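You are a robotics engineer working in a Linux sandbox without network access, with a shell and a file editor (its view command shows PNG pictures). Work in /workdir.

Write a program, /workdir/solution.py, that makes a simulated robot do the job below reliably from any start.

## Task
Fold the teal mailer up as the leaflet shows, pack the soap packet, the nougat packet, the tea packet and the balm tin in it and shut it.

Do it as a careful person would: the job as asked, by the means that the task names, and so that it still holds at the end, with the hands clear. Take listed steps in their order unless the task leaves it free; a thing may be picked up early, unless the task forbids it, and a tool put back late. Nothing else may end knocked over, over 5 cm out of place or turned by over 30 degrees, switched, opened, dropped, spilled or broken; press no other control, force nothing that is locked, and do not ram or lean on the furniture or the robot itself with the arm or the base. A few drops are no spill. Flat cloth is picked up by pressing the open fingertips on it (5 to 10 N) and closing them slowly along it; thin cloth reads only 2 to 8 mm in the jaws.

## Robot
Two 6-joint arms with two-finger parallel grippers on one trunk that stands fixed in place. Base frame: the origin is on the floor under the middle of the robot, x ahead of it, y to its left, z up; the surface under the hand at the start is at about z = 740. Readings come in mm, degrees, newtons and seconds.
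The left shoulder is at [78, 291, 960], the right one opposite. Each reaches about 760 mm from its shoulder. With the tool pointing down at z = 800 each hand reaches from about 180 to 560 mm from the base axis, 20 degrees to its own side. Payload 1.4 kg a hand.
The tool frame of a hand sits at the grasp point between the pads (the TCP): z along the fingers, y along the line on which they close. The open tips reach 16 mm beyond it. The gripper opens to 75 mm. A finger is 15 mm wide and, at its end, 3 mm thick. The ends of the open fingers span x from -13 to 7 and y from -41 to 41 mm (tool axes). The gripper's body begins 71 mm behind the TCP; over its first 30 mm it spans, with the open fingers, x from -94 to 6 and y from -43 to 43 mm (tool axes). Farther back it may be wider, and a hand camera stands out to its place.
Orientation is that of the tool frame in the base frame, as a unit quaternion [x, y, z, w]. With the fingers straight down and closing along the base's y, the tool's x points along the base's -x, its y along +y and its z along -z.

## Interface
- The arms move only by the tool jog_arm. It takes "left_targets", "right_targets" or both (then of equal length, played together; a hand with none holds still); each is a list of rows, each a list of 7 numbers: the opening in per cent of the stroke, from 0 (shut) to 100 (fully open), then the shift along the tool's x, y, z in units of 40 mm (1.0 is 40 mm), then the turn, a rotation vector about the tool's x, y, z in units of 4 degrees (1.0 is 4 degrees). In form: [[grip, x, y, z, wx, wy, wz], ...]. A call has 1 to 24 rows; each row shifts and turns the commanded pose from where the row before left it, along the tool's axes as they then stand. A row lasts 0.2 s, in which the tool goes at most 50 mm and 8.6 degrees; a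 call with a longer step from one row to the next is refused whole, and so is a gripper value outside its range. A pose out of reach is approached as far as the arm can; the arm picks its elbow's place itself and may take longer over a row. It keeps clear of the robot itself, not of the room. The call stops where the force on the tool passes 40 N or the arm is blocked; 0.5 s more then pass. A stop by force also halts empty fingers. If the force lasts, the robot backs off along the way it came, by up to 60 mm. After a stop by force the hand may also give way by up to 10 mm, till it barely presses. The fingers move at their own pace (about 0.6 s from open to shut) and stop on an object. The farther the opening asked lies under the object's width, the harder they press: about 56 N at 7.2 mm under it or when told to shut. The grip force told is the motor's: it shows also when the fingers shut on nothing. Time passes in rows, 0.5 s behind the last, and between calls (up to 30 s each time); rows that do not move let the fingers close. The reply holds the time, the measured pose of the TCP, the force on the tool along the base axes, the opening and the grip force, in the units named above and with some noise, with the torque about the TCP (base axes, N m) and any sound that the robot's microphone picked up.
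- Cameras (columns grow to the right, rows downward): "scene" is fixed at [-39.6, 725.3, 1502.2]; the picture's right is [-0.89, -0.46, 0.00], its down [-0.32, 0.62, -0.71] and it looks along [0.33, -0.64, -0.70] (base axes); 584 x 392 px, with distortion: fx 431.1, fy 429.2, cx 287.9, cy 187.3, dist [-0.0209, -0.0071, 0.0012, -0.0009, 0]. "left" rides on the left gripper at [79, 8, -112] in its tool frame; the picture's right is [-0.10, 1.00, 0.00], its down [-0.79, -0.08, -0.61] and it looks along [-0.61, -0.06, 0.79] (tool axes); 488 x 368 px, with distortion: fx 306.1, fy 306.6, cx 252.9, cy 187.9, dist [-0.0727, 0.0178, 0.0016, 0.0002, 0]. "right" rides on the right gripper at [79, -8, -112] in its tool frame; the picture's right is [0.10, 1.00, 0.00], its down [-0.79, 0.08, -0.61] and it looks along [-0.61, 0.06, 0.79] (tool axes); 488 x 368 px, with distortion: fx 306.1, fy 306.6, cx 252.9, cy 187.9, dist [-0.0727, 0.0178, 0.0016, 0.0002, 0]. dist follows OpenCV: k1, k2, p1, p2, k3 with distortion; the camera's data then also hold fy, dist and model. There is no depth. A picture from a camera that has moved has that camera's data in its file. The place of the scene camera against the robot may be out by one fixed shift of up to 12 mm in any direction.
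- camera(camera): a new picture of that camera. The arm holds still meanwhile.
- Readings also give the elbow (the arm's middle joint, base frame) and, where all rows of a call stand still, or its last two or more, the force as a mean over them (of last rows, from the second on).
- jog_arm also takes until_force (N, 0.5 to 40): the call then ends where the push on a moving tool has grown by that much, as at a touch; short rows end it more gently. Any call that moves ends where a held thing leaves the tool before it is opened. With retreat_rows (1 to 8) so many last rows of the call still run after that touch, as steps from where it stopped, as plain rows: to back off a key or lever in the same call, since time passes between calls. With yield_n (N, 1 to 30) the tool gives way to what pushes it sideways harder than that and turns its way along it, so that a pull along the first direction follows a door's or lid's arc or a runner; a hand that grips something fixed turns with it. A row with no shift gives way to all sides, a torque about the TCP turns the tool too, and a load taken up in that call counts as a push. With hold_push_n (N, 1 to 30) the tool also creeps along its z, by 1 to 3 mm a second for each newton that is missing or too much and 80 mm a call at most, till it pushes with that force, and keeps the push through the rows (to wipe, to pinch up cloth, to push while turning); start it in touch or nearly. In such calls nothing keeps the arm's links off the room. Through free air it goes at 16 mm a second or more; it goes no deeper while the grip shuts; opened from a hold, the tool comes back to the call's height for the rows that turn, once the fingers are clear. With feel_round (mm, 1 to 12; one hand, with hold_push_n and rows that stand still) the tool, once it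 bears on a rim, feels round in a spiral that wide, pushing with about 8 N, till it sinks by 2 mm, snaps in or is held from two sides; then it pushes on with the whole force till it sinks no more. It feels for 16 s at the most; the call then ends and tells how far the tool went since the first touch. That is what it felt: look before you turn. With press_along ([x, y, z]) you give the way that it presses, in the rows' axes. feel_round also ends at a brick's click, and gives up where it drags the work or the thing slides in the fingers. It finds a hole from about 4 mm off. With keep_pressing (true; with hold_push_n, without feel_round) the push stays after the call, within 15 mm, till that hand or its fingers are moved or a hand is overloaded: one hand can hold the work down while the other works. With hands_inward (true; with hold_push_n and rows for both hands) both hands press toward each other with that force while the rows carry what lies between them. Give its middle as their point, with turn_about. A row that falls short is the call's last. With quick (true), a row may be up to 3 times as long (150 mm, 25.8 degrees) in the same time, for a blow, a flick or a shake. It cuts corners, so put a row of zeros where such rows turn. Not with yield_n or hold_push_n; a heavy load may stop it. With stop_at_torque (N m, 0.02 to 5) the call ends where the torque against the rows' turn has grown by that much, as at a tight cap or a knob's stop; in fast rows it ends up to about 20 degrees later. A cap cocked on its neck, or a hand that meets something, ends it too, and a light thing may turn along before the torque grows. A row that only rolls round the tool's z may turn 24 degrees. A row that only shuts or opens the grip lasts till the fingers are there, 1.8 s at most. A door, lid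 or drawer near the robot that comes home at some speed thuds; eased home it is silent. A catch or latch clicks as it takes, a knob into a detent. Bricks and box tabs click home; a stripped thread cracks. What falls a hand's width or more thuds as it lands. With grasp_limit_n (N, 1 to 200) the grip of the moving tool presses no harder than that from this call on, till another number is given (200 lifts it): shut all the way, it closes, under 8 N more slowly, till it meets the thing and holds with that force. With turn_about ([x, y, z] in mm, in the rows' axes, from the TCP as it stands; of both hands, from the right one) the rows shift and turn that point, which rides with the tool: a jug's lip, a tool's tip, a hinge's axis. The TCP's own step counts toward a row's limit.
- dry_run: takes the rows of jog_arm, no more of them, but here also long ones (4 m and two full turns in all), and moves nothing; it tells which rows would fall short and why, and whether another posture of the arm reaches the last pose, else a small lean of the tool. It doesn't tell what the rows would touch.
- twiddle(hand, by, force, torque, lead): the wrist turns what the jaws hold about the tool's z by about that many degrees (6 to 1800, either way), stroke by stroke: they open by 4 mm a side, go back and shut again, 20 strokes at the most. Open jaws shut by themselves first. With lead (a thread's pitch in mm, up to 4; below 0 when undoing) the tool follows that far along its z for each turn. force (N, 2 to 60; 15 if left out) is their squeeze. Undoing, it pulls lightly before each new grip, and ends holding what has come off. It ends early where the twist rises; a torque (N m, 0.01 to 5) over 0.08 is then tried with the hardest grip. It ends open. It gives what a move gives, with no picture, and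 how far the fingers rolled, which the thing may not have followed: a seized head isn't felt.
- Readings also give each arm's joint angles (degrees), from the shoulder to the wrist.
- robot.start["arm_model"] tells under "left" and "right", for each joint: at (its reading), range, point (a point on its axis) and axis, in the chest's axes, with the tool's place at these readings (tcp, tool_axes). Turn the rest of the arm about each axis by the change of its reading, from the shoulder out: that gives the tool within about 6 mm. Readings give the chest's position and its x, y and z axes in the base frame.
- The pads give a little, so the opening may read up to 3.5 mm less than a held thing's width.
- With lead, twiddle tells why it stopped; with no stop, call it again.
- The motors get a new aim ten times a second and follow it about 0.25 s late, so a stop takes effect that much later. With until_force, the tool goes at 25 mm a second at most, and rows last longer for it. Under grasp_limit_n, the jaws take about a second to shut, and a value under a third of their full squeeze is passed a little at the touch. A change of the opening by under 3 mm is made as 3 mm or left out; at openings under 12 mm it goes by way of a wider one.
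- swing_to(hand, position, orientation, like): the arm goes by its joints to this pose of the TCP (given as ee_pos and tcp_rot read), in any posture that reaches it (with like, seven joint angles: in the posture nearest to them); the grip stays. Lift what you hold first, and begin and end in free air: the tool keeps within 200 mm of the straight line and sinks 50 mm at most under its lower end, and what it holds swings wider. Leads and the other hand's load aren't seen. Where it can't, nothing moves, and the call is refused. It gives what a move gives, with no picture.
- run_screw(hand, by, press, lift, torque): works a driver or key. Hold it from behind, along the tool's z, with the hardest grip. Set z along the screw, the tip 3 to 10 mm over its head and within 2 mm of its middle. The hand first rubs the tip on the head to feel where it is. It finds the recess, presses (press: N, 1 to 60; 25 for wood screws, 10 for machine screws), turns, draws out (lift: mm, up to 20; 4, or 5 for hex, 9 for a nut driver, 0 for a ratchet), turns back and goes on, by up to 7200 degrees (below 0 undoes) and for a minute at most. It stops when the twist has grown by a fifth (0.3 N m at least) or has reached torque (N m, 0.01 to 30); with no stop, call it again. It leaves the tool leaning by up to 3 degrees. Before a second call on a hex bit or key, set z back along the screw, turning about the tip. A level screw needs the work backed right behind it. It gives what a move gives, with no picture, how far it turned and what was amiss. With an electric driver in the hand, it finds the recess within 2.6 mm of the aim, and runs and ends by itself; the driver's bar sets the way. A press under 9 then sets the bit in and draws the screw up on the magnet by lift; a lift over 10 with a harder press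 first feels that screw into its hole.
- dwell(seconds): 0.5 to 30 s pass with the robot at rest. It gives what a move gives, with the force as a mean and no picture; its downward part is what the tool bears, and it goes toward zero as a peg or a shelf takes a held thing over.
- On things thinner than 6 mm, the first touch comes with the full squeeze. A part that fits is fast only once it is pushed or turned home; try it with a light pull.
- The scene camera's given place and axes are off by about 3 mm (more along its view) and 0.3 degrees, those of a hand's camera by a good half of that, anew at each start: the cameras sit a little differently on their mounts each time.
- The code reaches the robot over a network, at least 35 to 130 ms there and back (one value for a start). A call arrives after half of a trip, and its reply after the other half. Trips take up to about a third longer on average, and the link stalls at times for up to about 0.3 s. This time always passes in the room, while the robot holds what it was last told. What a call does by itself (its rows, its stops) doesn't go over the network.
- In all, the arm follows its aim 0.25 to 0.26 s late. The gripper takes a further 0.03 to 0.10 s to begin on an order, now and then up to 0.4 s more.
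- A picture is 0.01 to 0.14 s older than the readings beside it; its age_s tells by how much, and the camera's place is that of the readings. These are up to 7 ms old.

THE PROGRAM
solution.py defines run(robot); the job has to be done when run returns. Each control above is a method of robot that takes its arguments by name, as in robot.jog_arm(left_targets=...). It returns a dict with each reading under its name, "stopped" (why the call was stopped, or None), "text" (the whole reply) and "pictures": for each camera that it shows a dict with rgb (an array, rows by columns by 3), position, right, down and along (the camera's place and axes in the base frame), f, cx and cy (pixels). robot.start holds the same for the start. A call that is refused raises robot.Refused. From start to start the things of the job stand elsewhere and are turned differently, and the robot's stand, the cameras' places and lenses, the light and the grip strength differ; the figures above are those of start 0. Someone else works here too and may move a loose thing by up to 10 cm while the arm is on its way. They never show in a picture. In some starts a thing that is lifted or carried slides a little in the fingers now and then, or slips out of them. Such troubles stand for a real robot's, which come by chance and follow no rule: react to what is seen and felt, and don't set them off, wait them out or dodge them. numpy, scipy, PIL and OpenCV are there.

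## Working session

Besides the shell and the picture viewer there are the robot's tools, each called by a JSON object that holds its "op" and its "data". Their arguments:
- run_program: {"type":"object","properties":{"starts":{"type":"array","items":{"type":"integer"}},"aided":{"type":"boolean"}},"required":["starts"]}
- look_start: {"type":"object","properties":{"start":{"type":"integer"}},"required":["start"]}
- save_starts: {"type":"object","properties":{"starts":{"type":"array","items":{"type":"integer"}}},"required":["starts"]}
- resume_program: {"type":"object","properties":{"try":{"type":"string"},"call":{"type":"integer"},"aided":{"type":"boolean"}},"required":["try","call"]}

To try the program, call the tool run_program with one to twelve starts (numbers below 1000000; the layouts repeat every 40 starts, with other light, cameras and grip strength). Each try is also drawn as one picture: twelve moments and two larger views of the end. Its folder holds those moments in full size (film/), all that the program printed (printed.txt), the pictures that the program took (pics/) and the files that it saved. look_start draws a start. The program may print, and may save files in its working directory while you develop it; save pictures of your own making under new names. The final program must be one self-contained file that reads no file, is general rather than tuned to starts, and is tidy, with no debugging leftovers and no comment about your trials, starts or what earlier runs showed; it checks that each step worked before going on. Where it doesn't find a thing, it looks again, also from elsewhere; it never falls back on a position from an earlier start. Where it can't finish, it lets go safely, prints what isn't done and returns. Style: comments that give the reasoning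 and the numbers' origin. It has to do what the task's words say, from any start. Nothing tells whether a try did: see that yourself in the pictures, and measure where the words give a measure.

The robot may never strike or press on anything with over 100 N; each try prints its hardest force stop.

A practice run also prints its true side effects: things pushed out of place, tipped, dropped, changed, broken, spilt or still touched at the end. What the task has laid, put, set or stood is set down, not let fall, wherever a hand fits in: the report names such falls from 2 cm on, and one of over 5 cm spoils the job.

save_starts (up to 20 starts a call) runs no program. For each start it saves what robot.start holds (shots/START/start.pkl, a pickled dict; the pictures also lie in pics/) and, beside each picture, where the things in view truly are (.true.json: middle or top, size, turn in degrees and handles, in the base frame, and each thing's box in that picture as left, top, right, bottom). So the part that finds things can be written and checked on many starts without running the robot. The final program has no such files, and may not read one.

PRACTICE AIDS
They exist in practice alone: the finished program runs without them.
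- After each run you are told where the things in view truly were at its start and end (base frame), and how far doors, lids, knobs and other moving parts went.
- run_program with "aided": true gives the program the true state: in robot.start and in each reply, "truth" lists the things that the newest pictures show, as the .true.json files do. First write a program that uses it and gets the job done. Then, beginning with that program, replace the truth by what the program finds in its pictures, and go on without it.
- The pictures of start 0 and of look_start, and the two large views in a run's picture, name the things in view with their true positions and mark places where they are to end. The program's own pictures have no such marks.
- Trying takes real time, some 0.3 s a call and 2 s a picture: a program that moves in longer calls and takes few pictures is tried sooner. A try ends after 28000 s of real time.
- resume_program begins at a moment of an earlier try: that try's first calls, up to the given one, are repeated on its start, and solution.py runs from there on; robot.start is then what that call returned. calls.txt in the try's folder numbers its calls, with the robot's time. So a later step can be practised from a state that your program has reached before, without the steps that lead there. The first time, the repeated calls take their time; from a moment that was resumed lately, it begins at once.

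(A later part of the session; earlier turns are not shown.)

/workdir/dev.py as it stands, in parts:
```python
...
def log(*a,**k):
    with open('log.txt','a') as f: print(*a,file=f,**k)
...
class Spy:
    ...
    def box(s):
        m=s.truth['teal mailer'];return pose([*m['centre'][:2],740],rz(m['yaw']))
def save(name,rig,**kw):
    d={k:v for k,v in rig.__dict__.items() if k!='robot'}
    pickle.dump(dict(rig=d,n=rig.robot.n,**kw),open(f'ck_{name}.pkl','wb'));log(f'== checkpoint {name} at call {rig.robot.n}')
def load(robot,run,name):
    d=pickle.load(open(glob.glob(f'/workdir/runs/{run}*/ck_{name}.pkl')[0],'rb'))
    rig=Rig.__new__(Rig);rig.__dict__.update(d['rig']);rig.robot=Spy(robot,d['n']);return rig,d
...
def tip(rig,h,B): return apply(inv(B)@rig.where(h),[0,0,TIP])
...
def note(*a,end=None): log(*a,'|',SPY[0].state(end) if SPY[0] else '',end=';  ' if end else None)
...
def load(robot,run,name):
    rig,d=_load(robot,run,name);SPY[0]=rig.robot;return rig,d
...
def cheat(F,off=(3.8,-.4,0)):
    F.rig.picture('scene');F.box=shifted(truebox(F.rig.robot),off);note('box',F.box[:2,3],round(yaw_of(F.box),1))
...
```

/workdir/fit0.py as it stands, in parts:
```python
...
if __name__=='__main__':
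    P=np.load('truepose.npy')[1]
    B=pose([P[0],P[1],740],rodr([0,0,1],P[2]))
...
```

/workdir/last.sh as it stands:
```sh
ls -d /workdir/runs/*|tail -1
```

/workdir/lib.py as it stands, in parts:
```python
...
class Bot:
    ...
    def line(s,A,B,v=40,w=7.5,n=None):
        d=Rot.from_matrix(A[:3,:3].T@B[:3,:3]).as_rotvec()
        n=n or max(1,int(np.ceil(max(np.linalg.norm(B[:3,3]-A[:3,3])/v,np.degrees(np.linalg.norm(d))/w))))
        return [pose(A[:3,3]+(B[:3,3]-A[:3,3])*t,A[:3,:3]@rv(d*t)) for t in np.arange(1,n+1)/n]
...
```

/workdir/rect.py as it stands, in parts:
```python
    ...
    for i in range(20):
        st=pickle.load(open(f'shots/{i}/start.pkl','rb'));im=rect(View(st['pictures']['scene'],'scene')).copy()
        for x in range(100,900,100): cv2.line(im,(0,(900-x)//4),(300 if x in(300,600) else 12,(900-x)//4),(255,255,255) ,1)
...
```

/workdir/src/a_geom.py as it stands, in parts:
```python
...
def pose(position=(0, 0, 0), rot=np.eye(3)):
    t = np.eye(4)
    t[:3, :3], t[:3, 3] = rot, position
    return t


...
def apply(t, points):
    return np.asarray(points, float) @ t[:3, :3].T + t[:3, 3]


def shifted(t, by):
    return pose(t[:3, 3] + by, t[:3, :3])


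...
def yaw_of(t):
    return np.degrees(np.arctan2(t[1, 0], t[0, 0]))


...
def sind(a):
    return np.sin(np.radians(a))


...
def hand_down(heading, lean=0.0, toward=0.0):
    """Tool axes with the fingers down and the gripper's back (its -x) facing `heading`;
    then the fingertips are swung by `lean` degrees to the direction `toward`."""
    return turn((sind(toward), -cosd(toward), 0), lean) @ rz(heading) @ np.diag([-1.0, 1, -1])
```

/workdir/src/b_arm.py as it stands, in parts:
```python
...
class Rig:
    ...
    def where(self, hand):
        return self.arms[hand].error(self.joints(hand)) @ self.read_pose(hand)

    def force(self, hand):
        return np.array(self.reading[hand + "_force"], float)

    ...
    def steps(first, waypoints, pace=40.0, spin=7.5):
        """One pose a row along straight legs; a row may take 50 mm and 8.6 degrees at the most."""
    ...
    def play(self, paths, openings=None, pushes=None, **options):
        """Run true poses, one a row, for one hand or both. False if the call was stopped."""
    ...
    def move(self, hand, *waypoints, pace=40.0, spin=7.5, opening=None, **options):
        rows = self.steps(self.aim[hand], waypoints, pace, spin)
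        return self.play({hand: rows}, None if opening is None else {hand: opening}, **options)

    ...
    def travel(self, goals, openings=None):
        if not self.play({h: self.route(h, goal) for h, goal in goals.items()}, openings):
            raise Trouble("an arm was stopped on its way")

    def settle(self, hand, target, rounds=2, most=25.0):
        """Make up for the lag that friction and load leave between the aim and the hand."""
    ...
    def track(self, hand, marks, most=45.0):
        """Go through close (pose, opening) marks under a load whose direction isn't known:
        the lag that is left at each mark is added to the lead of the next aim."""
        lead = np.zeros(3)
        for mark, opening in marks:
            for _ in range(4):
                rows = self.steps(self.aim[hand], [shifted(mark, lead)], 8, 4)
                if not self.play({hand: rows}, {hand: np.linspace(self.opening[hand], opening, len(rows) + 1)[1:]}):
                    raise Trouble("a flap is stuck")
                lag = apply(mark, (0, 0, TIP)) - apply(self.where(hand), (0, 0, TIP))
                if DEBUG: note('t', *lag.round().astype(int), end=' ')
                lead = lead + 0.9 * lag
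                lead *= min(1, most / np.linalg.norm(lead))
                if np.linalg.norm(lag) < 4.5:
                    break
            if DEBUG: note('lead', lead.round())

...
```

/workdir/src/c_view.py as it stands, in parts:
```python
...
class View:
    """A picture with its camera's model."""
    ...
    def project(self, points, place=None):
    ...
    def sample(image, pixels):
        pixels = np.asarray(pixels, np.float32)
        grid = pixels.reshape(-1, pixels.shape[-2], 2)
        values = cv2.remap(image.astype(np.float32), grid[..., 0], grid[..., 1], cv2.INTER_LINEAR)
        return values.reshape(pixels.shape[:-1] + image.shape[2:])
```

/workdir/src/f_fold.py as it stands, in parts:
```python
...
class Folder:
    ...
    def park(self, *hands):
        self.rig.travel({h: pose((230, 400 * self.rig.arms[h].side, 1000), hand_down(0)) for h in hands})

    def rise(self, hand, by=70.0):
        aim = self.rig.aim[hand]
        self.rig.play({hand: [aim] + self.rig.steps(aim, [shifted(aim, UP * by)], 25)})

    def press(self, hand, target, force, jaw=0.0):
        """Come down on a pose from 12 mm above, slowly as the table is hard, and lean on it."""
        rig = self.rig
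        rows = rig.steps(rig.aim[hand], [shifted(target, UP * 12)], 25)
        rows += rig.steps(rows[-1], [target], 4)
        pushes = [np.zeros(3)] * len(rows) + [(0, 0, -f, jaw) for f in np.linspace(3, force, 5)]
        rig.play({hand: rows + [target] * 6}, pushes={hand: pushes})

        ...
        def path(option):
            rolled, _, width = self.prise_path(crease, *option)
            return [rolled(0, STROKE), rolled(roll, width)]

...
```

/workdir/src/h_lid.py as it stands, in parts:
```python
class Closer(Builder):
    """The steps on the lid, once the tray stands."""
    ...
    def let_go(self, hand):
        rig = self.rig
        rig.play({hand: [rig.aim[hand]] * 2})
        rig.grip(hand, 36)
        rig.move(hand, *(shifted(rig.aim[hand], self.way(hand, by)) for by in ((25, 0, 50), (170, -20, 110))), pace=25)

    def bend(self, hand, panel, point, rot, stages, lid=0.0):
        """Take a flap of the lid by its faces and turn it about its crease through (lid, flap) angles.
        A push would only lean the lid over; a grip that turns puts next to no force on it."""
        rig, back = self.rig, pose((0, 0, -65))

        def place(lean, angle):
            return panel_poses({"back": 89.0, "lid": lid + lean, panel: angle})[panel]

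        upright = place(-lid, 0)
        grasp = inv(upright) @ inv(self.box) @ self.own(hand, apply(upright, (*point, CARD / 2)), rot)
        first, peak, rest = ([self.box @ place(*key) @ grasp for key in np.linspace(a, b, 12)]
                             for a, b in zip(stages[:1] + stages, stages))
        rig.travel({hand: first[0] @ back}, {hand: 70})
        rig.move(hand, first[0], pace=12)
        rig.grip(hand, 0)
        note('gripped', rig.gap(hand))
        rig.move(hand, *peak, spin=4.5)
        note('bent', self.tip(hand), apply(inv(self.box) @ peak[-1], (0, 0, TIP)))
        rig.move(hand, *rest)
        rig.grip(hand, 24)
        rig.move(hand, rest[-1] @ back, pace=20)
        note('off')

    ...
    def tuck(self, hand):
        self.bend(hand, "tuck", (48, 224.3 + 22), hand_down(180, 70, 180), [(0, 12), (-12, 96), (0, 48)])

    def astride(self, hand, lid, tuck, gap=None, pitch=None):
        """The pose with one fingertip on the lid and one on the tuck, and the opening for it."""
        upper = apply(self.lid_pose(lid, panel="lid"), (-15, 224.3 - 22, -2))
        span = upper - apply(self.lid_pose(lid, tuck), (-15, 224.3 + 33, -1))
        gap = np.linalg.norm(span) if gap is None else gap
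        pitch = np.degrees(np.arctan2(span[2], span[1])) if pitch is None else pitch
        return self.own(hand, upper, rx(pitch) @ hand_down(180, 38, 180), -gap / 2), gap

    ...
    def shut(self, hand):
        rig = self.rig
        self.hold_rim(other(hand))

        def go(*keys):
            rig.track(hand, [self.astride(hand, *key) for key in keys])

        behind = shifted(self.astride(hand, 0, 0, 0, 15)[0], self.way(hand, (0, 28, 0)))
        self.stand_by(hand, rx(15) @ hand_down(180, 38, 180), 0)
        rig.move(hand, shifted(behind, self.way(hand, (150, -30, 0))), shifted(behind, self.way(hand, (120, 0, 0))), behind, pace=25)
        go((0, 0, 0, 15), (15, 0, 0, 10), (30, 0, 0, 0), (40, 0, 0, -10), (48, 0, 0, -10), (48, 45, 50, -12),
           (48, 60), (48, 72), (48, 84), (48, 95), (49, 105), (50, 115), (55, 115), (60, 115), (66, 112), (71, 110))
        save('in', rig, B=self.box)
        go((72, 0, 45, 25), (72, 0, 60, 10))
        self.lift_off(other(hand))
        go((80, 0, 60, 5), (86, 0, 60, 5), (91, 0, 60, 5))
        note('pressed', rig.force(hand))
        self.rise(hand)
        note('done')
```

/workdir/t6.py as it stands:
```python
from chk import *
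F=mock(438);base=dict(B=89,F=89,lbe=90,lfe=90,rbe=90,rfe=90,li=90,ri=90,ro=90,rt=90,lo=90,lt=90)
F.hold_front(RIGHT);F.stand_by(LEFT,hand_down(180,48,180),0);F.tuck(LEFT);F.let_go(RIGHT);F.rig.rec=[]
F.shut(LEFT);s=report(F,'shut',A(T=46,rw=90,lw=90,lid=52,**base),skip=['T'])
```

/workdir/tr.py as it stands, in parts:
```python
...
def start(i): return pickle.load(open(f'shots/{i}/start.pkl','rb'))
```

View /workdir/runs/074_start8/film.png

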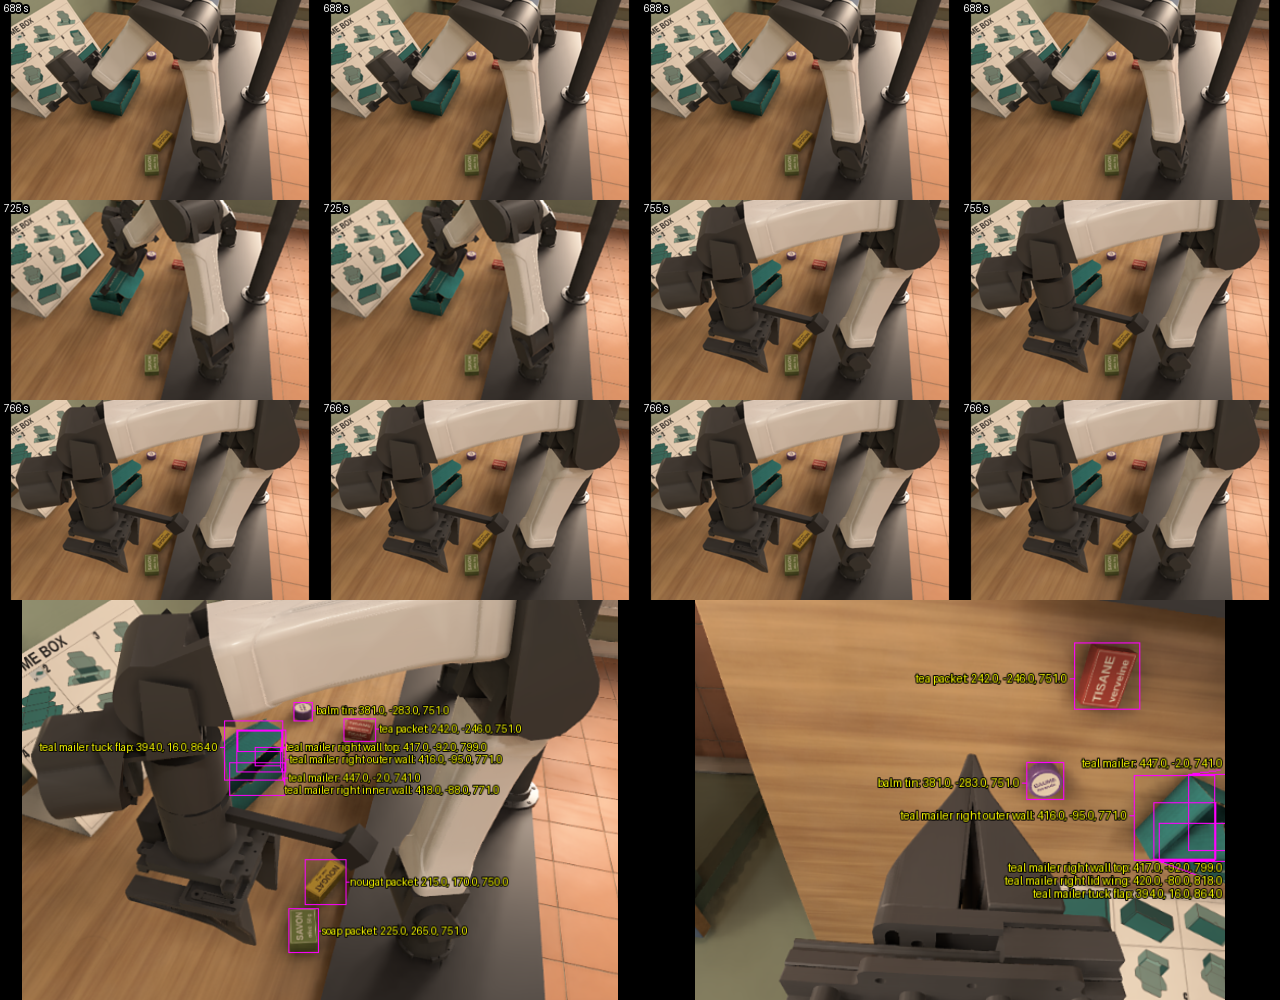

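```bash
cd /workdir && python - <<'E'
s=open('src/h_lid.py').read()
s=s.replace("[(0, 12), (-12, 96), (0, 48)]","[(0, 12), (-38, 122), (0, 64)]")
s=s.replace("""        rig.move(hand, *peak, spin=4.5)
""","""        rig.move(hand, *peak, spin=4.5)
        rig.settle(hand, peak[-1], 3, 40)
        rig.robot.dwell(seconds=3)
""")
s=s.replace("224.3 + 33","224.3 + 40")
s=s.replace("""(48, 45, 50, -12),
           (48, 60), (48, 72),""","""(48, 62),
           (48, 72),""")
open('src/h_lid.py','w').write(s)
s=open('src/b_arm.py').read()
s=s.replace("lead *= min(1, most / np.linalg.norm(lead))","lead *= most / max(most, np.linalg.norm(lead))")
open('src/b_arm.py','w').write(s)
E
cat > solution.py <<'E'
import sys; sys.path.insert(0,'/workdir')
from dev import *
import dev
@guarded
def run(robot):
    dev.DEBUG=True
    rig,d=load(robot,'072','lw');spy=rig.robot;F=Closer(rig);F.box=d['B']
    F.tuck(LEFT);F.let_go(RIGHT);cheat(F);save('tuck',rig,B=F.box)
    F.shut(LEFT);F.park(*HANDS);cheat(F);robot.dwell(seconds=10);cheat(F)
E
python t6.py
```

```text
shut: n=129 m=26 arm=(53, 'g+', 'f+', 114) R.lid:fin=6@112 R.rt:tip=0@24 R.rw:tip=0@20 R.rw:fin=5@20 R.lid:tip=1@114 R.ri:tip=1@24 R.ro:tip=3@24 R.ro:fin=8@24 R.rt:fin=8@24 L.lid:tip=0@73 L.lid:fin=0@91 L.F:tip=0@97 L.F:fin=1@97 L.lid:rail=0@124
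```

{"op": "resume_program", "data": {"try": "072_start8", "call": 357, "aided": true}}

```text
start 8: the program ran to its end; ended at 765 s after 61 calls; force stops 0; side effects: none; picture: runs/075_start8/film.png
truly, at the start (base frame, mm): teal mailer middle [376.0, -87.0, 741.0], turned -10.0 degrees; soap packet middle [225.0, 265.0, 751.0], turned -72.0 degrees; teal mailer inside top [376.0, -83.0, 743.0], turned -10.0 degrees; nougat packet middle [215.0, 170.0, 750.0], turned 69.0 degrees; tea packet middle [242.0, -246.0, 751.0], turned 179.0 degrees; balm tin middle [375.0, -298.0, 751.0], turned 119.0 degrees; teal mailer left lid wing middle [299.0, 100.0, 741.0], turned to 0.0 degrees (shut 90.0, open 0.0); teal mailer lid middle [405.0, 80.0, 741.0], turned to -0.0 degrees (shut 90.0, open 0.0); teal mailer left back ear middle [273.0, 17.0, 741.0], turned to 0.0 degrees (shut 90.0, open 0.0); teal mailer tuck flap middle [419.0, 159.0, 741.0], turned to -0.0 degrees (shut 90.0, open 0.0); teal mailer back wall middle [391.0, -2.0, 741.0], turned to -0.0 degrees (shut 90.0, open 0.0); teal mailer left outer wall middle [250.0, -64.0, 741.0], turned to -0.0 degrees (shut 90.0, open 0.0); teal mailer left front ear middle [243.0, -148.0, 741.0], turned to -0.0 degrees (shut 90.0, open 0.0); teal mailer left wall top middle [218.0, -59.0, 741.0], turned to 0.0 degrees (shut 90.0, open 0.0); teal mailer front wall middle [361.0, -171.0, 741.0], turned to 0.0 degrees (shut 90.0, open 0.0); teal mailer left inner wall middle [187.0, -53.0, 741.0], turned to 0.0 degrees (shut 90.0, open 0.0)
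truly, at the end (base frame, mm): teal mailer middle [439.0, -1.0, 741.0], turned -92.0 degrees; soap packet middle [225.0, 265.0, 751.0], turned -72.0 degrees; teal mailer inside top [443.0, -2.0, 743.0], turned -92.0 degrees; nougat packet middle [215.0, 170.0, 750.0], turned 69.0 degrees; tea packet middle [242.0, -246.0, 751.0], turned 179.0 degrees; balm tin middle [381.0, -283.0, 751.0], turned 118.0 degrees; teal mailer right wall top middle [435.0, -97.0, 799.0], turned to 93.5 degrees (shut 90.0, open 0.0); teal mailer left wall top middle [443.0, 94.0, 800.0], turned to 84.1 degrees (shut 90.0, open 0.0); teal mailer right outer wall middle [435.0, -100.0, 771.0], turned to 89.5 degrees (shut 90.0, open 0.0); teal mailer left outer wall middle [443.0, 97.0, 771.0], turned to 89.5 degrees (shut 90.0, open 0.0); teal mailer right inner wall middle [435.0, -93.0, 771.0], turned to 85.8 degrees (shut 90.0, open 0.0); teal mailer right lid wing middle [435.0, -84.0, 779.0], turned to 102.2 degrees (shut 90.0, open 0.0); teal mailer left lid wing middle [441.0, 81.0, 779.0], turned to 102.1 degrees (shut 90.0, open 0.0)
truly, parts that move: teal mailer left lid wing turns from 90 (shut) to 0 (open) degrees: 0 at the start, -0.4 to 172 on the way, 102.1 at the end; teal mailer lid turns from 90 (shut) to 0 (open) degrees: -0 at the start, -10.5 to 88.6 on the way, 88.6 at the end; teal mailer left back ear turns from 90 (shut) to 0 (open) degrees: 0 at the start, 0 to 0 on the way, 0 at the end; teal mailer tuck flap turns from 90 (shut) to 0 (open) degrees: -0 at the start, -0 to 116 on the way, 91 at the end; teal mailer back wall turns from 90 (shut) to 0 (open) degrees: -0 at the start, -0 to 91.3 on the way, 91.3 at the end; teal mailer left outer wall turns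 from 90 (shut) to 0 (open) degrees: -0 at the start, -0 to 89.5 on the way, 89.5 at the end; teal mailer left front ear turns from 90 (shut) to 0 (open) degrees: -0 at the start, -0 to -0 on the way, -0 at the end; teal mailer left wall top turns from 90 (shut) to 0 (open) degrees: 0 at the start, 0 to 84.2 on the way, 84.1 at the end
```

```bash
cd /workdir && cat $(sh last.sh)/log.txt
```

```text
gripped 2.0 | #360 F=89 B=90 lid=-3 T=15 lt=84 ro=90 rt=94 ri=86 lw=102 rw=102 x=437 y=-3 yaw=-91
bent [-33.7  98.8 164.1] [-48.  104.6 147.6] | #363 F=85 B=85 lid=-7 T=101 x=470 y=-17 yaw=-97
off | #366 F=90 B=91 lid=-4 T=58 x=463 y=-11 yaw=-93 tilt=5
box [452.5  -5.7] -92.0 | #370 lo=90 li=95 x=449 y=-5 tilt=0
== checkpoint tuck at call 370
rim [95.4 -8.1 52.9] [-0.9  0.6 26.3] | #374 
t -8 0 -1 | lid=-1;  t -4 0 -1 | lid=1;  lead [-11.   0.  -2.] | #378 
t -3 0 -2 | lid=12;  lead [-14.  -0.  -4.] | #379 
t -8 0 -6 | lid=19;  t -6 1 -2 | lid=21;  t 1 1 0 | lid=26;  lead [-26.   1. -11.] | #382 
t 3 1 2 | lid=38;  lead [-24.   2.  -9.] | #383 
t 3 1 3 | lid=47;  lead [-21.   3.  -7.] | #384 
t 9 1 3 | lid=49;  t 7 0 -2 | lid=46;  t 4 0 -1 | T=60;  lead [-4.  3. -7.] | #387 
t 2 0 3 | T=72;  lead [-2.  3. -4.] | #388 
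t 5 1 1 | T=80;  t 3 0 0 | ;  lead [ 5.  4. -3.] | #390 
t 1 1 2 | T=94;  lead [ 6.  5. -1.] | #391 
t 1 1 0 | lid=48 T=104;  lead [ 7.  6. -1.] | #392 
t -1 2 -1 | lid=46 T=116;  lead [ 5.  8. -2.] | #393 
t -2 2 -4 | lid=49;  t -2 2 -4 | ;  t -1 2 -2 | ;  lead [  1.  12. -11.] | #396 
t 0 2 1 | lid=58;  lead [  1.  14. -10.] | #397 
t -2 2 -3 | lid=60;  lead [ -0.  16. -13.] | #398 
t -2 2 -4 | lid=65;  t -1 2 -3 | ;  lead [ -3.  19. -20.] | #400 
== checkpoint in at call 400
t -4 2 -2 | lid=67 T=103;  t -3 2 -2 | ;  lead [-7.  3. -4.] | #402 
t -5 2 -5 | lid=64;  t -5 3 -4 | ;  t -4 3 -4 | ;  t -4 3 -3 | ;  lead [-23.  13. -18.] | #406 
t -12 4 -11 | lid=66 x=445;  t -12 7 -9 | ;  t 2 -1 4 | lid=77 T=100 x=439 y=-2;  lead [-19.   9. -15.] | #411 
t 2 -1 -1 | lid=81 T=97;  lead [-17.   8. -15.] | #412 
t 2 -1 2 | lid=89 T=91;  lead [-15.   7. -14.] | #413 
pressed [-0.1  0.5  2.7] | #413 
done | #414 
box [442.8  -1.7] -92.3 | #416 
box [442.8  -1.7] -92.3 | #417 
wall 148
```

```bash
cd /workdir && cat rect.py | head -30; cat runs/025_start8/solution.py | head -40; cat > lay.py <<'E'
from dev import *
import json
ims=[];tp=np.load('truepose.npy')
for s in range(20):
    st=pickle.load(open(f'shots/{s}/start.pkl','rb'));v=View(st['pictures']['scene'],'scene')
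    X,Y=np.meshgrid(np.arange(900,0,-4.),np.arange(750,-750,-4.),indexing='ij')
    px=v.project(np.stack([X,Y,0*X+740],-1));im=v.sample(v.rgb,px).astype(np.uint8)[...,::-1].copy()
    for x in (200,400,600): cv2.line(im,(0,(900-x)//4),(8,(900-x)//4),(255,255,255))
    for y in(300,-300): cv2.circle(im,((750-y)//4,210),530//4,(255,255,255),1)
    cv2.putText(im,str(s),(5,20),0,.6,(0,255,255),2);ims.append(im)
cv2.imwrite('v/a.png',np.vstack([np.hstack(ims[i:i+4]) for i in range(0,20,4)]));print(tp.round())
E
python lay.py
```

```text
from dev import *
import sys
def rect(v,x0=0,x1=900,y0=-600,y1=600,s=4,z=740):
    X,Y=np.meshgrid(np.arange(x1,x0,-s),np.arange(y1,y0,-s),indexing='ij')
    p=v.project(np.stack([X,Y,0*X+z],-1)).astype(np.float32)
    return cv2.remap(v.rgb,p[...,0],p[...,1],cv2.INTER_LINEAR)
if __name__=='__main__':
    ims=[]
    for i in range(20):
        st=pickle.load(open(f'shots/{i}/start.pkl','rb'));im=rect(View(st['pictures']['scene'],'scene')).copy()
        for x in range(100,900,100): cv2.line(im,(0,(900-x)//4),(300 if x in(300,600) else 12,(900-x)//4),(255,255,255) ,1)
        cv2.putText(im,str(i),(15,16),0,.6,(255,255,0),2);ims.append(im)
    M=np.vstack([np.hstack(ims[r*5:r*5+5]) for r in range(4)]);cv2.imwrite('v/a.png',M[...,::-1])
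import sys; sys.path.insert(0,'/workdir')
from dev import *
@guarded
def run(robot):
    rig=fresh(robot);spy=rig.robot;F=Folder(rig);F.park(*HANDS)
    rig.picture('scene');B=spy.box();S=[];c=apply(B,[0,55,0])
    for h in HANDS:
        sg=rig.arms[h].side
        for x,y,z,hd,ln,tw in [(300,120,930,-30,-10,-30),(330,0,860,-100,0,0),(400,60,840,20,10,0),(330,60,830,-70,25,-90),(260,0,850,-40,15,90),(420,-40,870,-50,20,-40)]:
            T=pose([x+np.clip(c[0]-388,-20,30),y*sg+.7*c[1],z],hand_down(hd*sg,ln,tw*sg))
            if rig.ease(h,[T])<0: log('skip');continue
            rig.travel({h:T});rig.grip(h,75)
            v=rig.picture(h);f=fit_camera(v,inv(B)@v.place)
            log(h,None if f is None else len(f[1][0]))
            if f: S.append((v,*f))
        F.park(h)
    B2,e=calibrate(rig,S,B);log(e,B2[:3,3],yaw_of(B2),np.load('/workdir/truepose.npy')[8]*[1,1,57.296])
    rig.picture('scene');save('cal',rig,B=B2)
    F.box=B2;F.raise_back(LEFT);rig.picture('scene');save('back',rig,B=B2)
[[ 308.   36.   -2.]
 [ 455.  -31.   -3.]
 [ 465.  -70.   -1.]
 [ 314.  166.   -1.]
 [ 462.  -21.   -1.]
 [ 451.  113.   -2.]
 [ 422.  -94.    1.]
 [ 501.   51.    1.]
 [ 376.  -87.   -0.]
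 [ 437.  -33.    3.]
 [ 303. -163.   -0.]
 [ 408.   15.   -3.]
 [ 447. -105.   -2.]
 [ 409. -154.    1.]
 [ 533.   69.    3.]
 [ 333.  -41.   -1.]
 [ 542.   43.    2.]
 [ 342.  -65.    2.]
 [ 470.   43.   -2.]
 [ 573.  -69.    2.]]
```

View /workdir/v/a.png

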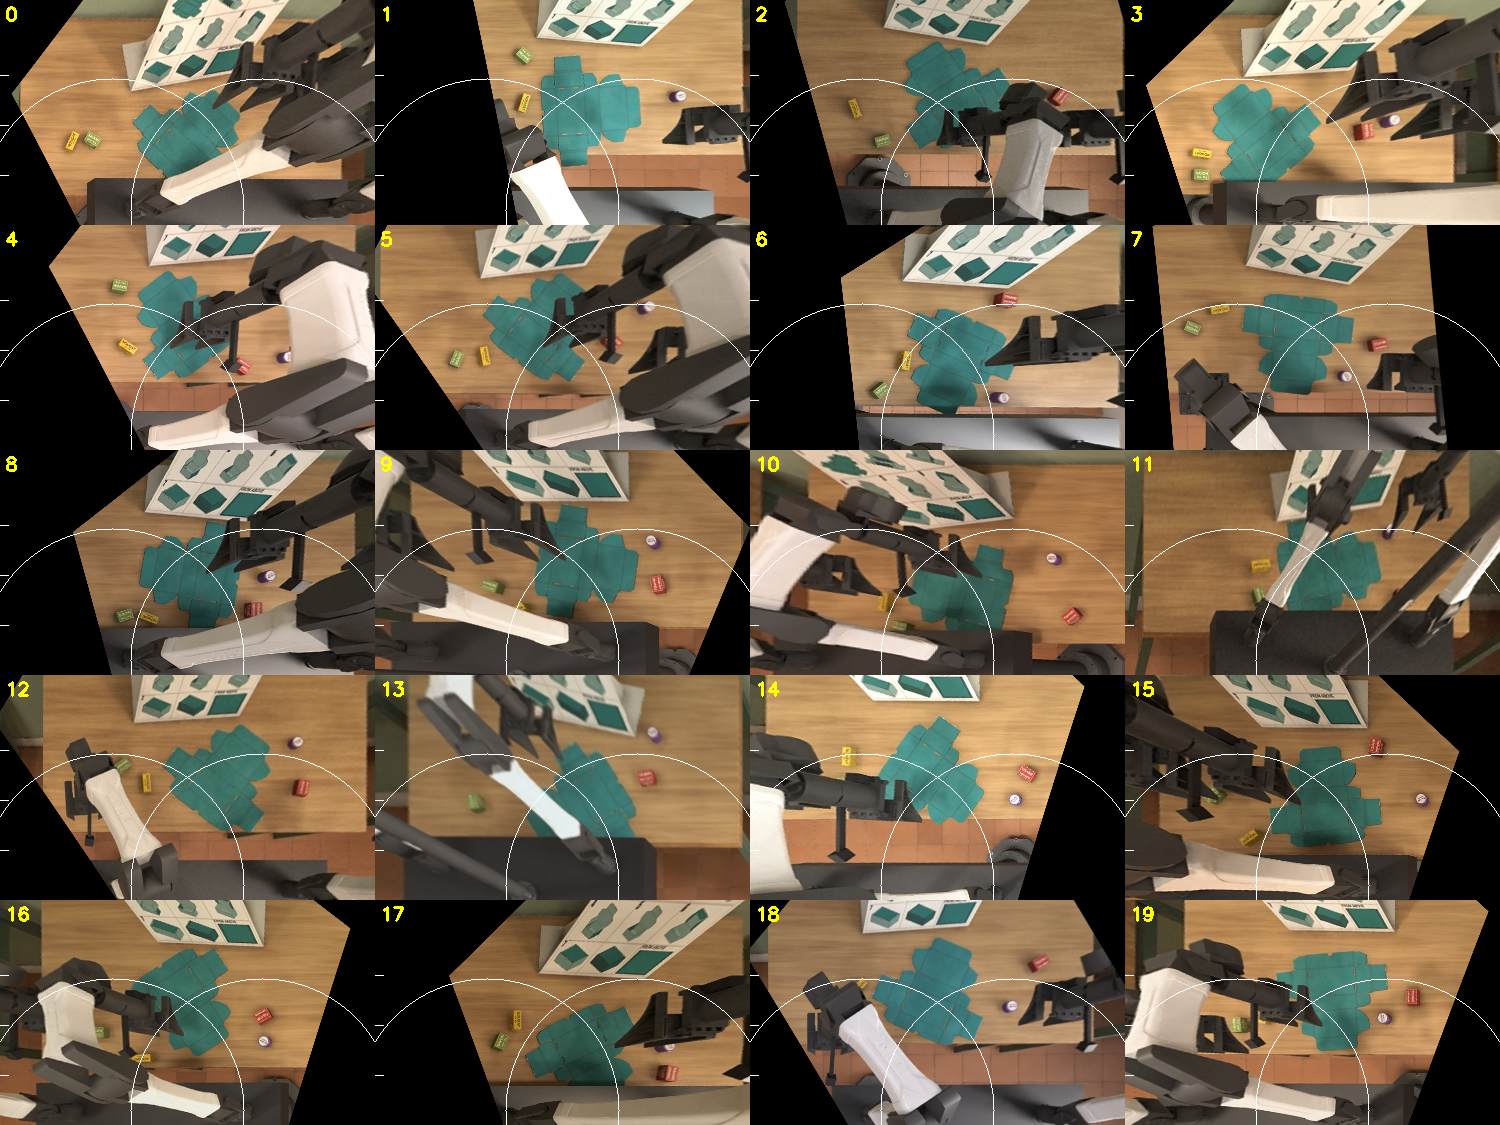

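```bash
cd /workdir && grep -il "drag\|slide" runs/*/solution.py | tr '\n' ' '; echo; for r in $(grep -il "drag" runs/*/solution.py | head -4); do echo $r; grep -i -A12 "drag" $r | head -30; tail -12 $(dirname $r)/log.txt 2>/dev/null || tail -12 $(dirname $r)/printed.txt; done | cut -c1-220 | head -90
```

```text
(no output)
```

```bash
cd /workdir && ls runs | head -30 | tr '\n' ' '; echo; for r in runs/00[1-9]* runs/01[0-4]*; do echo "$r: $(ls $r | tr '\n' ' ' | cut -c1-100)"; done; grep -l -i "drag" runs/*/*.txt *.py | head; cat exp.py | head -60
```

```text
002_start1 003_start1 004_start11 004_start8 005_start8 006_start8 007_start15 008_start15 009_start15 010_start15 011_start15 012_start15 013_start15 014_start15 015_start15 016_start15 017_start15 018_start15 019_start15 020_start15 021_start15 022_start15 023_start15 024_start15 025_start8 026_start8 027_start8 028_start8 029_start8 030_start8 
runs/002_start1: calls.txt film film.png pics printed.txt solution.py 
runs/003_start1: calls.txt film film.png log.txt pics printed.txt recs.pkl solution.py 
runs/004_start11: calls.txt film film.png pics printed.txt recs.pkl solution.py 
runs/004_start8: calls.txt film film.png pics printed.txt recs.pkl solution.py 
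runs/005_start8: calls.txt film film.png log.txt pics printed.txt recs.pkl solution.py 
runs/006_start8: calls.txt film film.png log.txt pics printed.txt recs.pkl solution.py 
runs/007_start15: calls.txt ck_cal.pkl film film.png log.txt pics printed.txt solution.py 
runs/008_start15: calls.txt film film.png log.txt pics printed.txt solution.py 
runs/009_start15: calls.txt film film.png log.txt pics printed.txt solution.py 
runs/010_start15: calls.txt ck_a.pkl film film.png log.txt pics printed.txt solution.py 
runs/011_start15: calls.txt ck_a.pkl film film.png log.txt pics printed.txt solution.py 
runs/012_start15: calls.txt ck_a.pkl film film.png log.txt pics printed.txt solution.py 
runs/013_start15: calls.txt film film.png log.txt pics printed.txt solution.py 
runs/014_start15: calls.txt film film.png log.txt pics printed.txt solution.py 
from dev import *
def hold(rig,h,B,p,R,f,op=0):
    T=tipT(B,p,R);rig.move(h,shifted(T,[0,0,60]),shifted(T,[0,0,12]),opening=op)
    rig.play({h:rig.steps(rig.aim[h],[T],4)+[T]*6},pushes={h:[np.zeros(3)]*3+[np.array([0,0,-f]) for f in np.linspace(3,f,6)]});log('hold',rig.force(h),tip(rig,h,B))
def pinchroll(rig,h,B,hinge,u,L,head,name,m=12,press=24,limit=11,tops=(28,),n=3):
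    spy=rig.robot;d=np.array([cosd(u),sind(u),0]);H=np.array([*hinge,0.])
    op=min(75,L+m+5);sg=np.sign(hand_down(head)[:,1]@d)
    def P(a,w,z=3): return ptT(B,H+d*m+[0,0,z],hand_down(head,a,u+180),[0,sg*w/2,TIP])
    def rep(t):
        w=rig.gap(h);log(' ',t,'hold',ptat(rig,h,B,[0,sg*w/2,TIP]),'edge',ptat(rig,h,B,[0,-sg*w/2,TIP]),w,rig.reading[h+'_grasp_force'],rig.force(h),spy.state())
    log(name)
    rig.move(h,P(-2.6,op,50),opening=op,grasp_limit_n=200);rig.move(h,P(-2.6,op,12),pace=20)
    rig.play({h:rig.steps(rig.aim[h],[P(-2.6,op)],4)+[P(-2.6,op)]*5},pushes={h:[np.zeros(3)]*3+[[0,0,-f,sg*op*.35] for f in np.linspace(4,press,5)]})
    w=L+m
    rig.play({h:[P(-2.6,w)]*6},{h:0},pushes={h:[[0,0,-press,sg*w*.42]]},grasp_limit_n=limit);rep('shut');a0=-2.6
    for top in tops:
        rig.play({h:[P(b,w) for b in np.linspace(a0,top,n+1)[1:]]},pushes={h:[[0,0,-press,sg*w*.55]]});rep(top);a0=top
        if rig.gap(h)<L-5: break
    rig.play({h:[P(top,w)]*3},{h:75},pushes={h:[[0,0,-press,sg*w*.5]]},grasp_limit_n=200)
    rig.play({h:[P(top,w)]*2+[P(top,w,10),P(top,w,30),P(top,w,60)]},pushes={h:[[0,0,-press/2,0],[0,0,0]]});rep('off')
```

```bash
cd /workdir && cat > solution.py <<'E'
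import sys; sys.path.insert(0,'/workdir')
from dev import *
import dev
@guarded
def run(robot):
    rig,d=load(robot,'025','cal');spy=rig.robot;F=Closer(rig);F.box=d['B'];h=LEFT
    for N,by,tw,ln in ((5,(0,50,0),0,0),(10,(0,0,0),30,0),(10,(-40,-40,0),0,0),(5,(0,0,0),-30,0),(8,(0,40,0),0,30)):
        cheat(F)
        T=F.at((0,90,CARD+3*sind(ln)),hand_down(-40,ln,-40))
        rig.travel({h:shifted(T,UP*50)},{h:70});rig.settle(h,shifted(T,UP*50))
        F.press(h,T,N);note('pressed',F.tip(h),rig.force(h))
        G=pose(T[:3,3]+by,rz(tw)@T[:3,:3]);rows=rig.steps(T,[G],8,4)
        rig.play({h:rows+[G]*3},pushes={h:[(0,0,-N)]});note('moved',N,by,tw,F.tip(h),round(yaw_of(rig.where(h))-yaw_of(T)),rig.force(h))
        F.rise(h,60);F.park(h)
    cheat(F)
E
```

```text
(no output)
```

{"op": "resume_program", "data": {"try": "025_start8", "call": 41, "aided": true}}

```text
start 8: the program ran to its end; ended at 131 s after 40 calls; force stops 0; side effects: none; picture: runs/076_start8/film.png
truly, at the start (base frame, mm): teal mailer middle [376.0, -87.0, 741.0], turned -10.0 degrees; soap packet middle [225.0, 265.0, 751.0], turned -72.0 degrees; teal mailer inside top [376.0, -83.0, 743.0], turned -10.0 degrees; nougat packet middle [215.0, 170.0, 750.0], turned 69.0 degrees; tea packet middle [242.0, -246.0, 751.0], turned 179.0 degrees; balm tin middle [375.0, -298.0, 751.0], turned 119.0 degrees; teal mailer left lid wing middle [299.0, 100.0, 741.0], turned to 0.0 degrees (shut 90.0, open 0.0); teal mailer lid middle [405.0, 80.0, 741.0], turned to -0.0 degrees (shut 90.0, open 0.0); teal mailer left back ear middle [273.0, 17.0, 741.0], turned to 0.0 degrees (shut 90.0, open 0.0); teal mailer tuck flap middle [419.0, 159.0, 741.0], turned to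 -0.0 degrees (shut 90.0, open 0.0); teal mailer back wall middle [391.0, -2.0, 741.0], turned to -0.0 degrees (shut 90.0, open 0.0); teal mailer left outer wall middle [250.0, -64.0, 741.0], turned to -0.0 degrees (shut 90.0, open 0.0); teal mailer left front ear middle [243.0, -148.0, 741.0], turned to -0.0 degrees (shut 90.0, open 0.0); teal mailer left wall top middle [218.0, -59.0, 741.0], turned to 0.0 degrees (shut 90.0, open 0.0); teal mailer front wall middle [361.0, -171.0, 741.0], turned to 0.0 degrees (shut 90.0, open 0.0); teal mailer left inner wall middle [187.0, -53.0, 741.0], turned to 0.0 degrees (shut 90.0, open 0.0)
truly, at the end (base frame, mm): teal mailer middle [368.0, -63.0, 742.0], turned -8.0 degrees; soap packet middle [225.0, 265.0, 751.0], turned -72.0 degrees; teal mailer inside top [369.0, -59.0, 743.0], turned -8.0 degrees; nougat packet middle [215.0, 170.0, 750.0], turned 69.0 degrees; tea packet middle [242.0, -246.0, 751.0], turned 179.0 degrees; balm tin middle [375.0, -298.0, 751.0], turned 119.0 degrees; teal mailer left front ear middle [238.0, -130.0, 742.0], turned to 0.0 degrees (shut 90.0, open 0.0); teal mailer tuck flap middle [402.0, 184.0, 742.0], turned to 0.0 degrees (shut 90.0, open 0.0); teal mailer left lid wing middle [284.0, 120.0, 742.0], turned to 0.0 degrees (shut 90.0, open 0.0); teal mailer front wall middle [357.0, -148.0, 742.0], turned to 0.0 degrees (shut 90.0, open 0.0); teal mailer lid middle [391.0, 105.0, 741.0], turned to 0.0 degrees (shut 90.0, open 0.0); teal mailer right front ear middle [476.0, -163.0, 742.0], turned to 0.0 degrees (shut 90.0, open 0.0); teal mailer left back ear middle [261.0, 37.0, 742.0], turned to 0.0 degrees (shut 90.0, open 0.0); teal mailer left outer wall middle [242.0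, -46.0, 742.0], turned to 0.0 degrees (shut 90.0, open 0.0); teal mailer left wall top middle [210.0, -41.0, 742.0], turned to 0.0 degrees (shut 90.0, open 0.0)
truly, parts that move: teal mailer left lid wing turns from 90 (shut) to 0 (open) degrees: 0 at the start, 0 to 0 on the way, 0 at the end; teal mailer lid turns from 90 (shut) to 0 (open) degrees: -0 at the start, -0 to -0 on the way, 0 at the end; teal mailer left back ear turns from 90 (shut) to 0 (open) degrees: 0 at the start, 0 to 0 on the way, 0 at the end; teal mailer tuck flap turns from 90 (shut) to 0 (open) degrees: -0 at the start, -0 to -0 on the way, 0 at the end; teal mailer back wall turns from 90 (shut) to 0 (open) degrees: -0 at the start, -0 to -0 on the way, -0 at the end; teal mailer left outer wall turns from 90 (shut) to 0 (open) degrees: -0 at the start, -0 to -0 on the way, 0 at the end; teal mailer left front ear turns from 90 (shut) to 0 (open) degrees: -0 at the start, -0 to -0 on the way, 0 at the end; teal mailer left wall top turns from 90 (shut) to 0 (open) degrees: 0 at the start, 0 to 0 on the way, 0 at the end
```

```bash
cd /workdir && cat $(sh last.sh)/log.txt
```

```text
box [379.7 -87. ] -10.2 | #42 x=376 y=-87 yaw=-10
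pressed [ 0.7 90.4  0. ] [ 3.1 -1.7  5.8] | #46 
moved 5 (0, 50, 0) 0 [ -1.  127.2   0.4] 0 [ 1.5 -3.1  1.4] | #47 x=381 y=-63
box [384.8 -62.6] -9.0 | #50 
pressed [-0.9 89.8 -0.1] [ 3.3 -1.1  8.8] | #54 
moved 10 (0, 0, 0) 30 [-12.3  93.5  -0.7] 29 [-0.9  0.8  7.8] | #55 
box [385.8 -62.6] -9.0 | #58 
pressed [-0.9 90.1 -0.6] [-2.1  1.6  8.1] | #62 
moved 10 (-40, -40, 0) 0 [-19.2  60.2   1.8] 0 [2.8 2.2 9.6] | #63 x=367 y=-80 yaw=-8
box [369.9 -80.5] -8.2 | #66 
pressed [ 0.1 89.9  0.1] [-0.4 -0.1  4.1] | #70 
moved 5 (0, 0, 0) -30 [-1.7 96.   0.4] -29 [ 1.5 -0.9  4.1] | #71 
box [369.9 -81.5] -8.2 | #74 
pressed [-1.1 90.7  4. ] [-0.2  0.4  8.4] | #77 
moved 8 (0, 40, 0) 0 [ -3.6 116.3   4.4] -1 [ 0.5 -2.8  5.1] | #78 y=-64
box [372.1 -63.5] -7.7 | #81 
wall 76
```

```bash
cd /workdir && cat > solution.py <<'E'
import sys; sys.path.insert(0,'/workdir')
from dev import *
import dev
@guarded
def run(robot):
    rig,d=load(robot,'025','cal');spy=rig.robot;F=Closer(rig);F.box=d['B']
    def drag(spots,by,tw,N,pace=8):
        cheat(F);T={}
        for h,p in spots.items():
            sg=rig.arms[h].side;w=apply(F.box,(*p,CARD+1))
            T[h]=tp_(w,hand_down(-80*sg,15,-90*sg))
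        rig.travel({h:shifted(T[h],UP*50) for h in T},{h:0 for h in T})
        for h in T: rig.settle(h,shifted(T[h],UP*50))
        for h in T: F.press(h,T[h],N)
        p0={h:apply(rig.where(h),(0,0,TIP)) for h in T};c=np.mean(list(p0.values()),0)
        n=int(max(np.linalg.norm(by),abs(tw)*2.4)/pace)
        paths={h:[shifted(T[h],rz(tw*s)@(p0[h]-c)+c-p0[h]+np.multiply(by,s)) for s in np.linspace(0,1,n+1)[1:]] for h in T}
        rig.play({h:p+p[-1:]*2 for h,p in paths.items()},pushes={h:[(0,0,-N)] for h in T})
        p1={h:apply(rig.where(h),(0,0,TIP)) for h in T};B0=F.box
        rig.play({h:[rig.aim[h]]*2+[shifted(rig.aim[h],UP*z) for z in(15,40,60)] for h in T});F.park(*T);cheat(F)
        for h in T: log(h,N,pace,'tip',p1[h]-p0[h],'card',apply(F.box@inv(B0),p0[h])-p0[h],'asked',paths[h][-1][:3,3]-T[h][:3,3])
    tp_=lambda p,R:pose(p-R@(0,0,TIP),R)
    drag({LEFT:(0,60)},(0,120,0),0,10)
    drag({RIGHT:(0,60)},(0,-80,0),0,5,4)
    drag({LEFT:(0,210),RIGHT:(0,-85)},(-30,0,0),35,8)
    drag({LEFT:(0,210),RIGHT:(0,-85)},(0,0,0),-30,16,16)
E
```

```text
(no output)
```

{"op": "resume_program", "data": {"try": "025_start8", "call": 41, "aided": true}}

```text
start 8: the program ran to its end; ended at 131 s after 41 calls; force stops 0; side effects: none; picture: runs/077_start8/film.png
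truly, at the start (base frame, mm): teal mailer middle [376.0, -87.0, 741.0], turned -10.0 degrees; soap packet middle [225.0, 265.0, 751.0], turned -72.0 degrees; teal mailer inside top [376.0, -83.0, 743.0], turned -10.0 degrees; nougat packet middle [215.0, 170.0, 750.0], turned 69.0 degrees; tea packet middle [242.0, -246.0, 751.0], turned 179.0 degrees; balm tin middle [375.0, -298.0, 751.0], turned 119.0 degrees; teal mailer left lid wing middle [299.0, 100.0, 741.0], turned to 0.0 degrees (shut 90.0, open 0.0); teal mailer lid middle [405.0, 80.0, 741.0], turned to -0.0 degrees (shut 90.0, open 0.0); teal mailer left back ear middle [273.0, 17.0, 741.0], turned to 0.0 degrees (shut 90.0, open 0.0); teal mailer tuck flap middle [419.0, 159.0, 741.0], turned to -0.0 degrees (shut 90.0, open 0.0); teal mailer back wall middle [391.0, -2.0, 741.0], turned to -0.0 degrees (shut 90.0, open 0.0); teal mailer left outer wall middle [250.0, -64.0, 741.0], turned to -0.0 degrees (shut 90.0, open 0.0); teal mailer left front ear middle [243.0, -148.0, 741.0], turned to -0.0 degrees (shut 90.0, open 0.0); teal mailer left wall top middle [218.0, -59.0, 741.0], turned to 0.0 degrees (shut 90.0, open 0.0); teal mailer front wall middle [361.0, -171.0, 741.0], turned to 0.0 degrees (shut 90.0, open 0.0); teal mailer left inner wall middle [187.0, -53.0, 741.0], turned to 0.0 degrees (shut 90.0, open 0.0)
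truly, at the end (base frame, mm): teal mailer middle [382.0, -61.0, 742.0], turned -8.0 degrees; soap packet middle [225.0, 265.0, 751.0], turned -72.0 degrees; teal mailer inside top [383.0, -57.0, 743.0], turned -8.0 degrees; nougat packet middle [215.0, 170.0, 750.0], turned 69.0 degrees; tea packet middle [242.0, -246.0, 751.0], turned 179.0 degrees; balm tin middle [375.0, -298.0, 751.0], turned 119.0 degrees; teal mailer left front ear middle [252.0, -128.0, 742.0], turned to 0.0 degrees (shut 90.0, open 0.0); teal mailer left lid wing middle [299.0, 122.0, 742.0], turned to 0.0 degrees (shut 90.0, open 0.0); teal mailer tuck flap middle [417.0, 186.0, 742.0], turned to 0.1 degrees (shut 90.0, open 0.0); teal mailer front wall middle [371.0, -146.0, 742.0], turned to 0.0 degrees (shut 90.0, open 0.0); teal mailer lid middle [406.0, 107.0, 742.0], turned to -0.0 degrees (shut 90.0, open 0.0); teal mailer right front ear middle [490.0, -161.0, 742.0], turned to 0.0 degrees (shut 90.0, open 0.0); teal mailer left outer wall middle [256.0, -44.0, 742.0], turned to 0.0 degrees (shut 90.0, open 0.0); teal mailer left wall top middle [224.0, -39.0, 742.0], turned to 0.0 degrees (shut 90.0, open 0.0); teal mailer left back ear middle [275.0, 38.0, 742.0], turned to 0.0 degrees (shut 90.0, open 0.0); teal mailer left inner wall middle [193.0, -35.0, 742.0], turned to 0.0 degrees (shut 90.0, open 0.0)
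truly, parts that move: teal mailer left lid wing turns from 90 (shut) to 0 (open) degrees: 0 at the start, 0 to 0 on the way, 0 at the end; teal mailer lid turns from 90 (shut) to 0 (open) degrees: -0 at the start, -0 to -0 on the way, -0 at the end; teal mailer left back ear turns from 90 (shut) to 0 (open) degrees: 0 at the start, 0 to 0 on the way, 0 at the end; teal mailer tuck flap turns from 90 (shut) to 0 (open) degrees: -0 at the start, -0 to 0.1 on the way, 0.1 at the end; teal mailer back wall turns from 90 (shut) to 0 (open) degrees: -0 at the start, -0 to -0 on the way, -0 at the end; teal mailer left outer wall turns from 90 (shut) to 0 (open) degrees: -0 at the start, -0 to -0 on the way, 0 at the end; teal mailer left front ear turns from 90 (shut) to 0 (open) degrees: -0 at the start, -0 to -0 on the way, 0 at the end; teal mailer left wall top turns from 90 (shut) to 0 (open) degrees: 0 at the start, 0 to 0 on the way, 0 at the end
```

```bash
cd /workdir && cat $(sh last.sh)/log.txt
```

```text
box [379.7 -87. ] -10.2 | #42 x=376 y=-87 yaw=-10
box [383.7 -14.6] -9.0 | #49 x=380 y=-14
left 10 8 tip [ 5.1 96.8  0.9] card [ 2.7 72.7  0. ] asked [  0. 120.   0.]
box [383.7 -14.6] -9.0 | #50 
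box [382.8 -63.6] -9.0 | #58 y=-63
right 5 4 tip [  3.1 -66.2   0.3] card [ -1. -49.   0.] asked [  0. -80.   0.]
box [382.8 -63.6] -9.0 | #59 
box [387.9 -58.7] -3.1 | #70 x=384 y=-58 yaw=-3
left 8 8 tip [-93.8 -12.5   1.6] card [-16.6   6.7   0. ] asked [-118.   -14.8    0. ]
right 8 8 tip [ 7.7  0.7 -1. ] card [13.8  4.1  0. ] asked [58.  14.8  0. ]
box [387.9 -58.7] -3.1 | #71 
box [386.1 -61.5] -7.7 | #82 x=382 y=-61 yaw=-8
left 16 16 tip [ 3.7  0.3 -2.6] card [15.2 -4.1  0. ] asked [ 73.5 -23.    0. ]
right 16 16 tip [-30.4  15.1   0.5] card [-8.6 -2.1  0. ] asked [-73.5  23.    0. ]
wall 75
```

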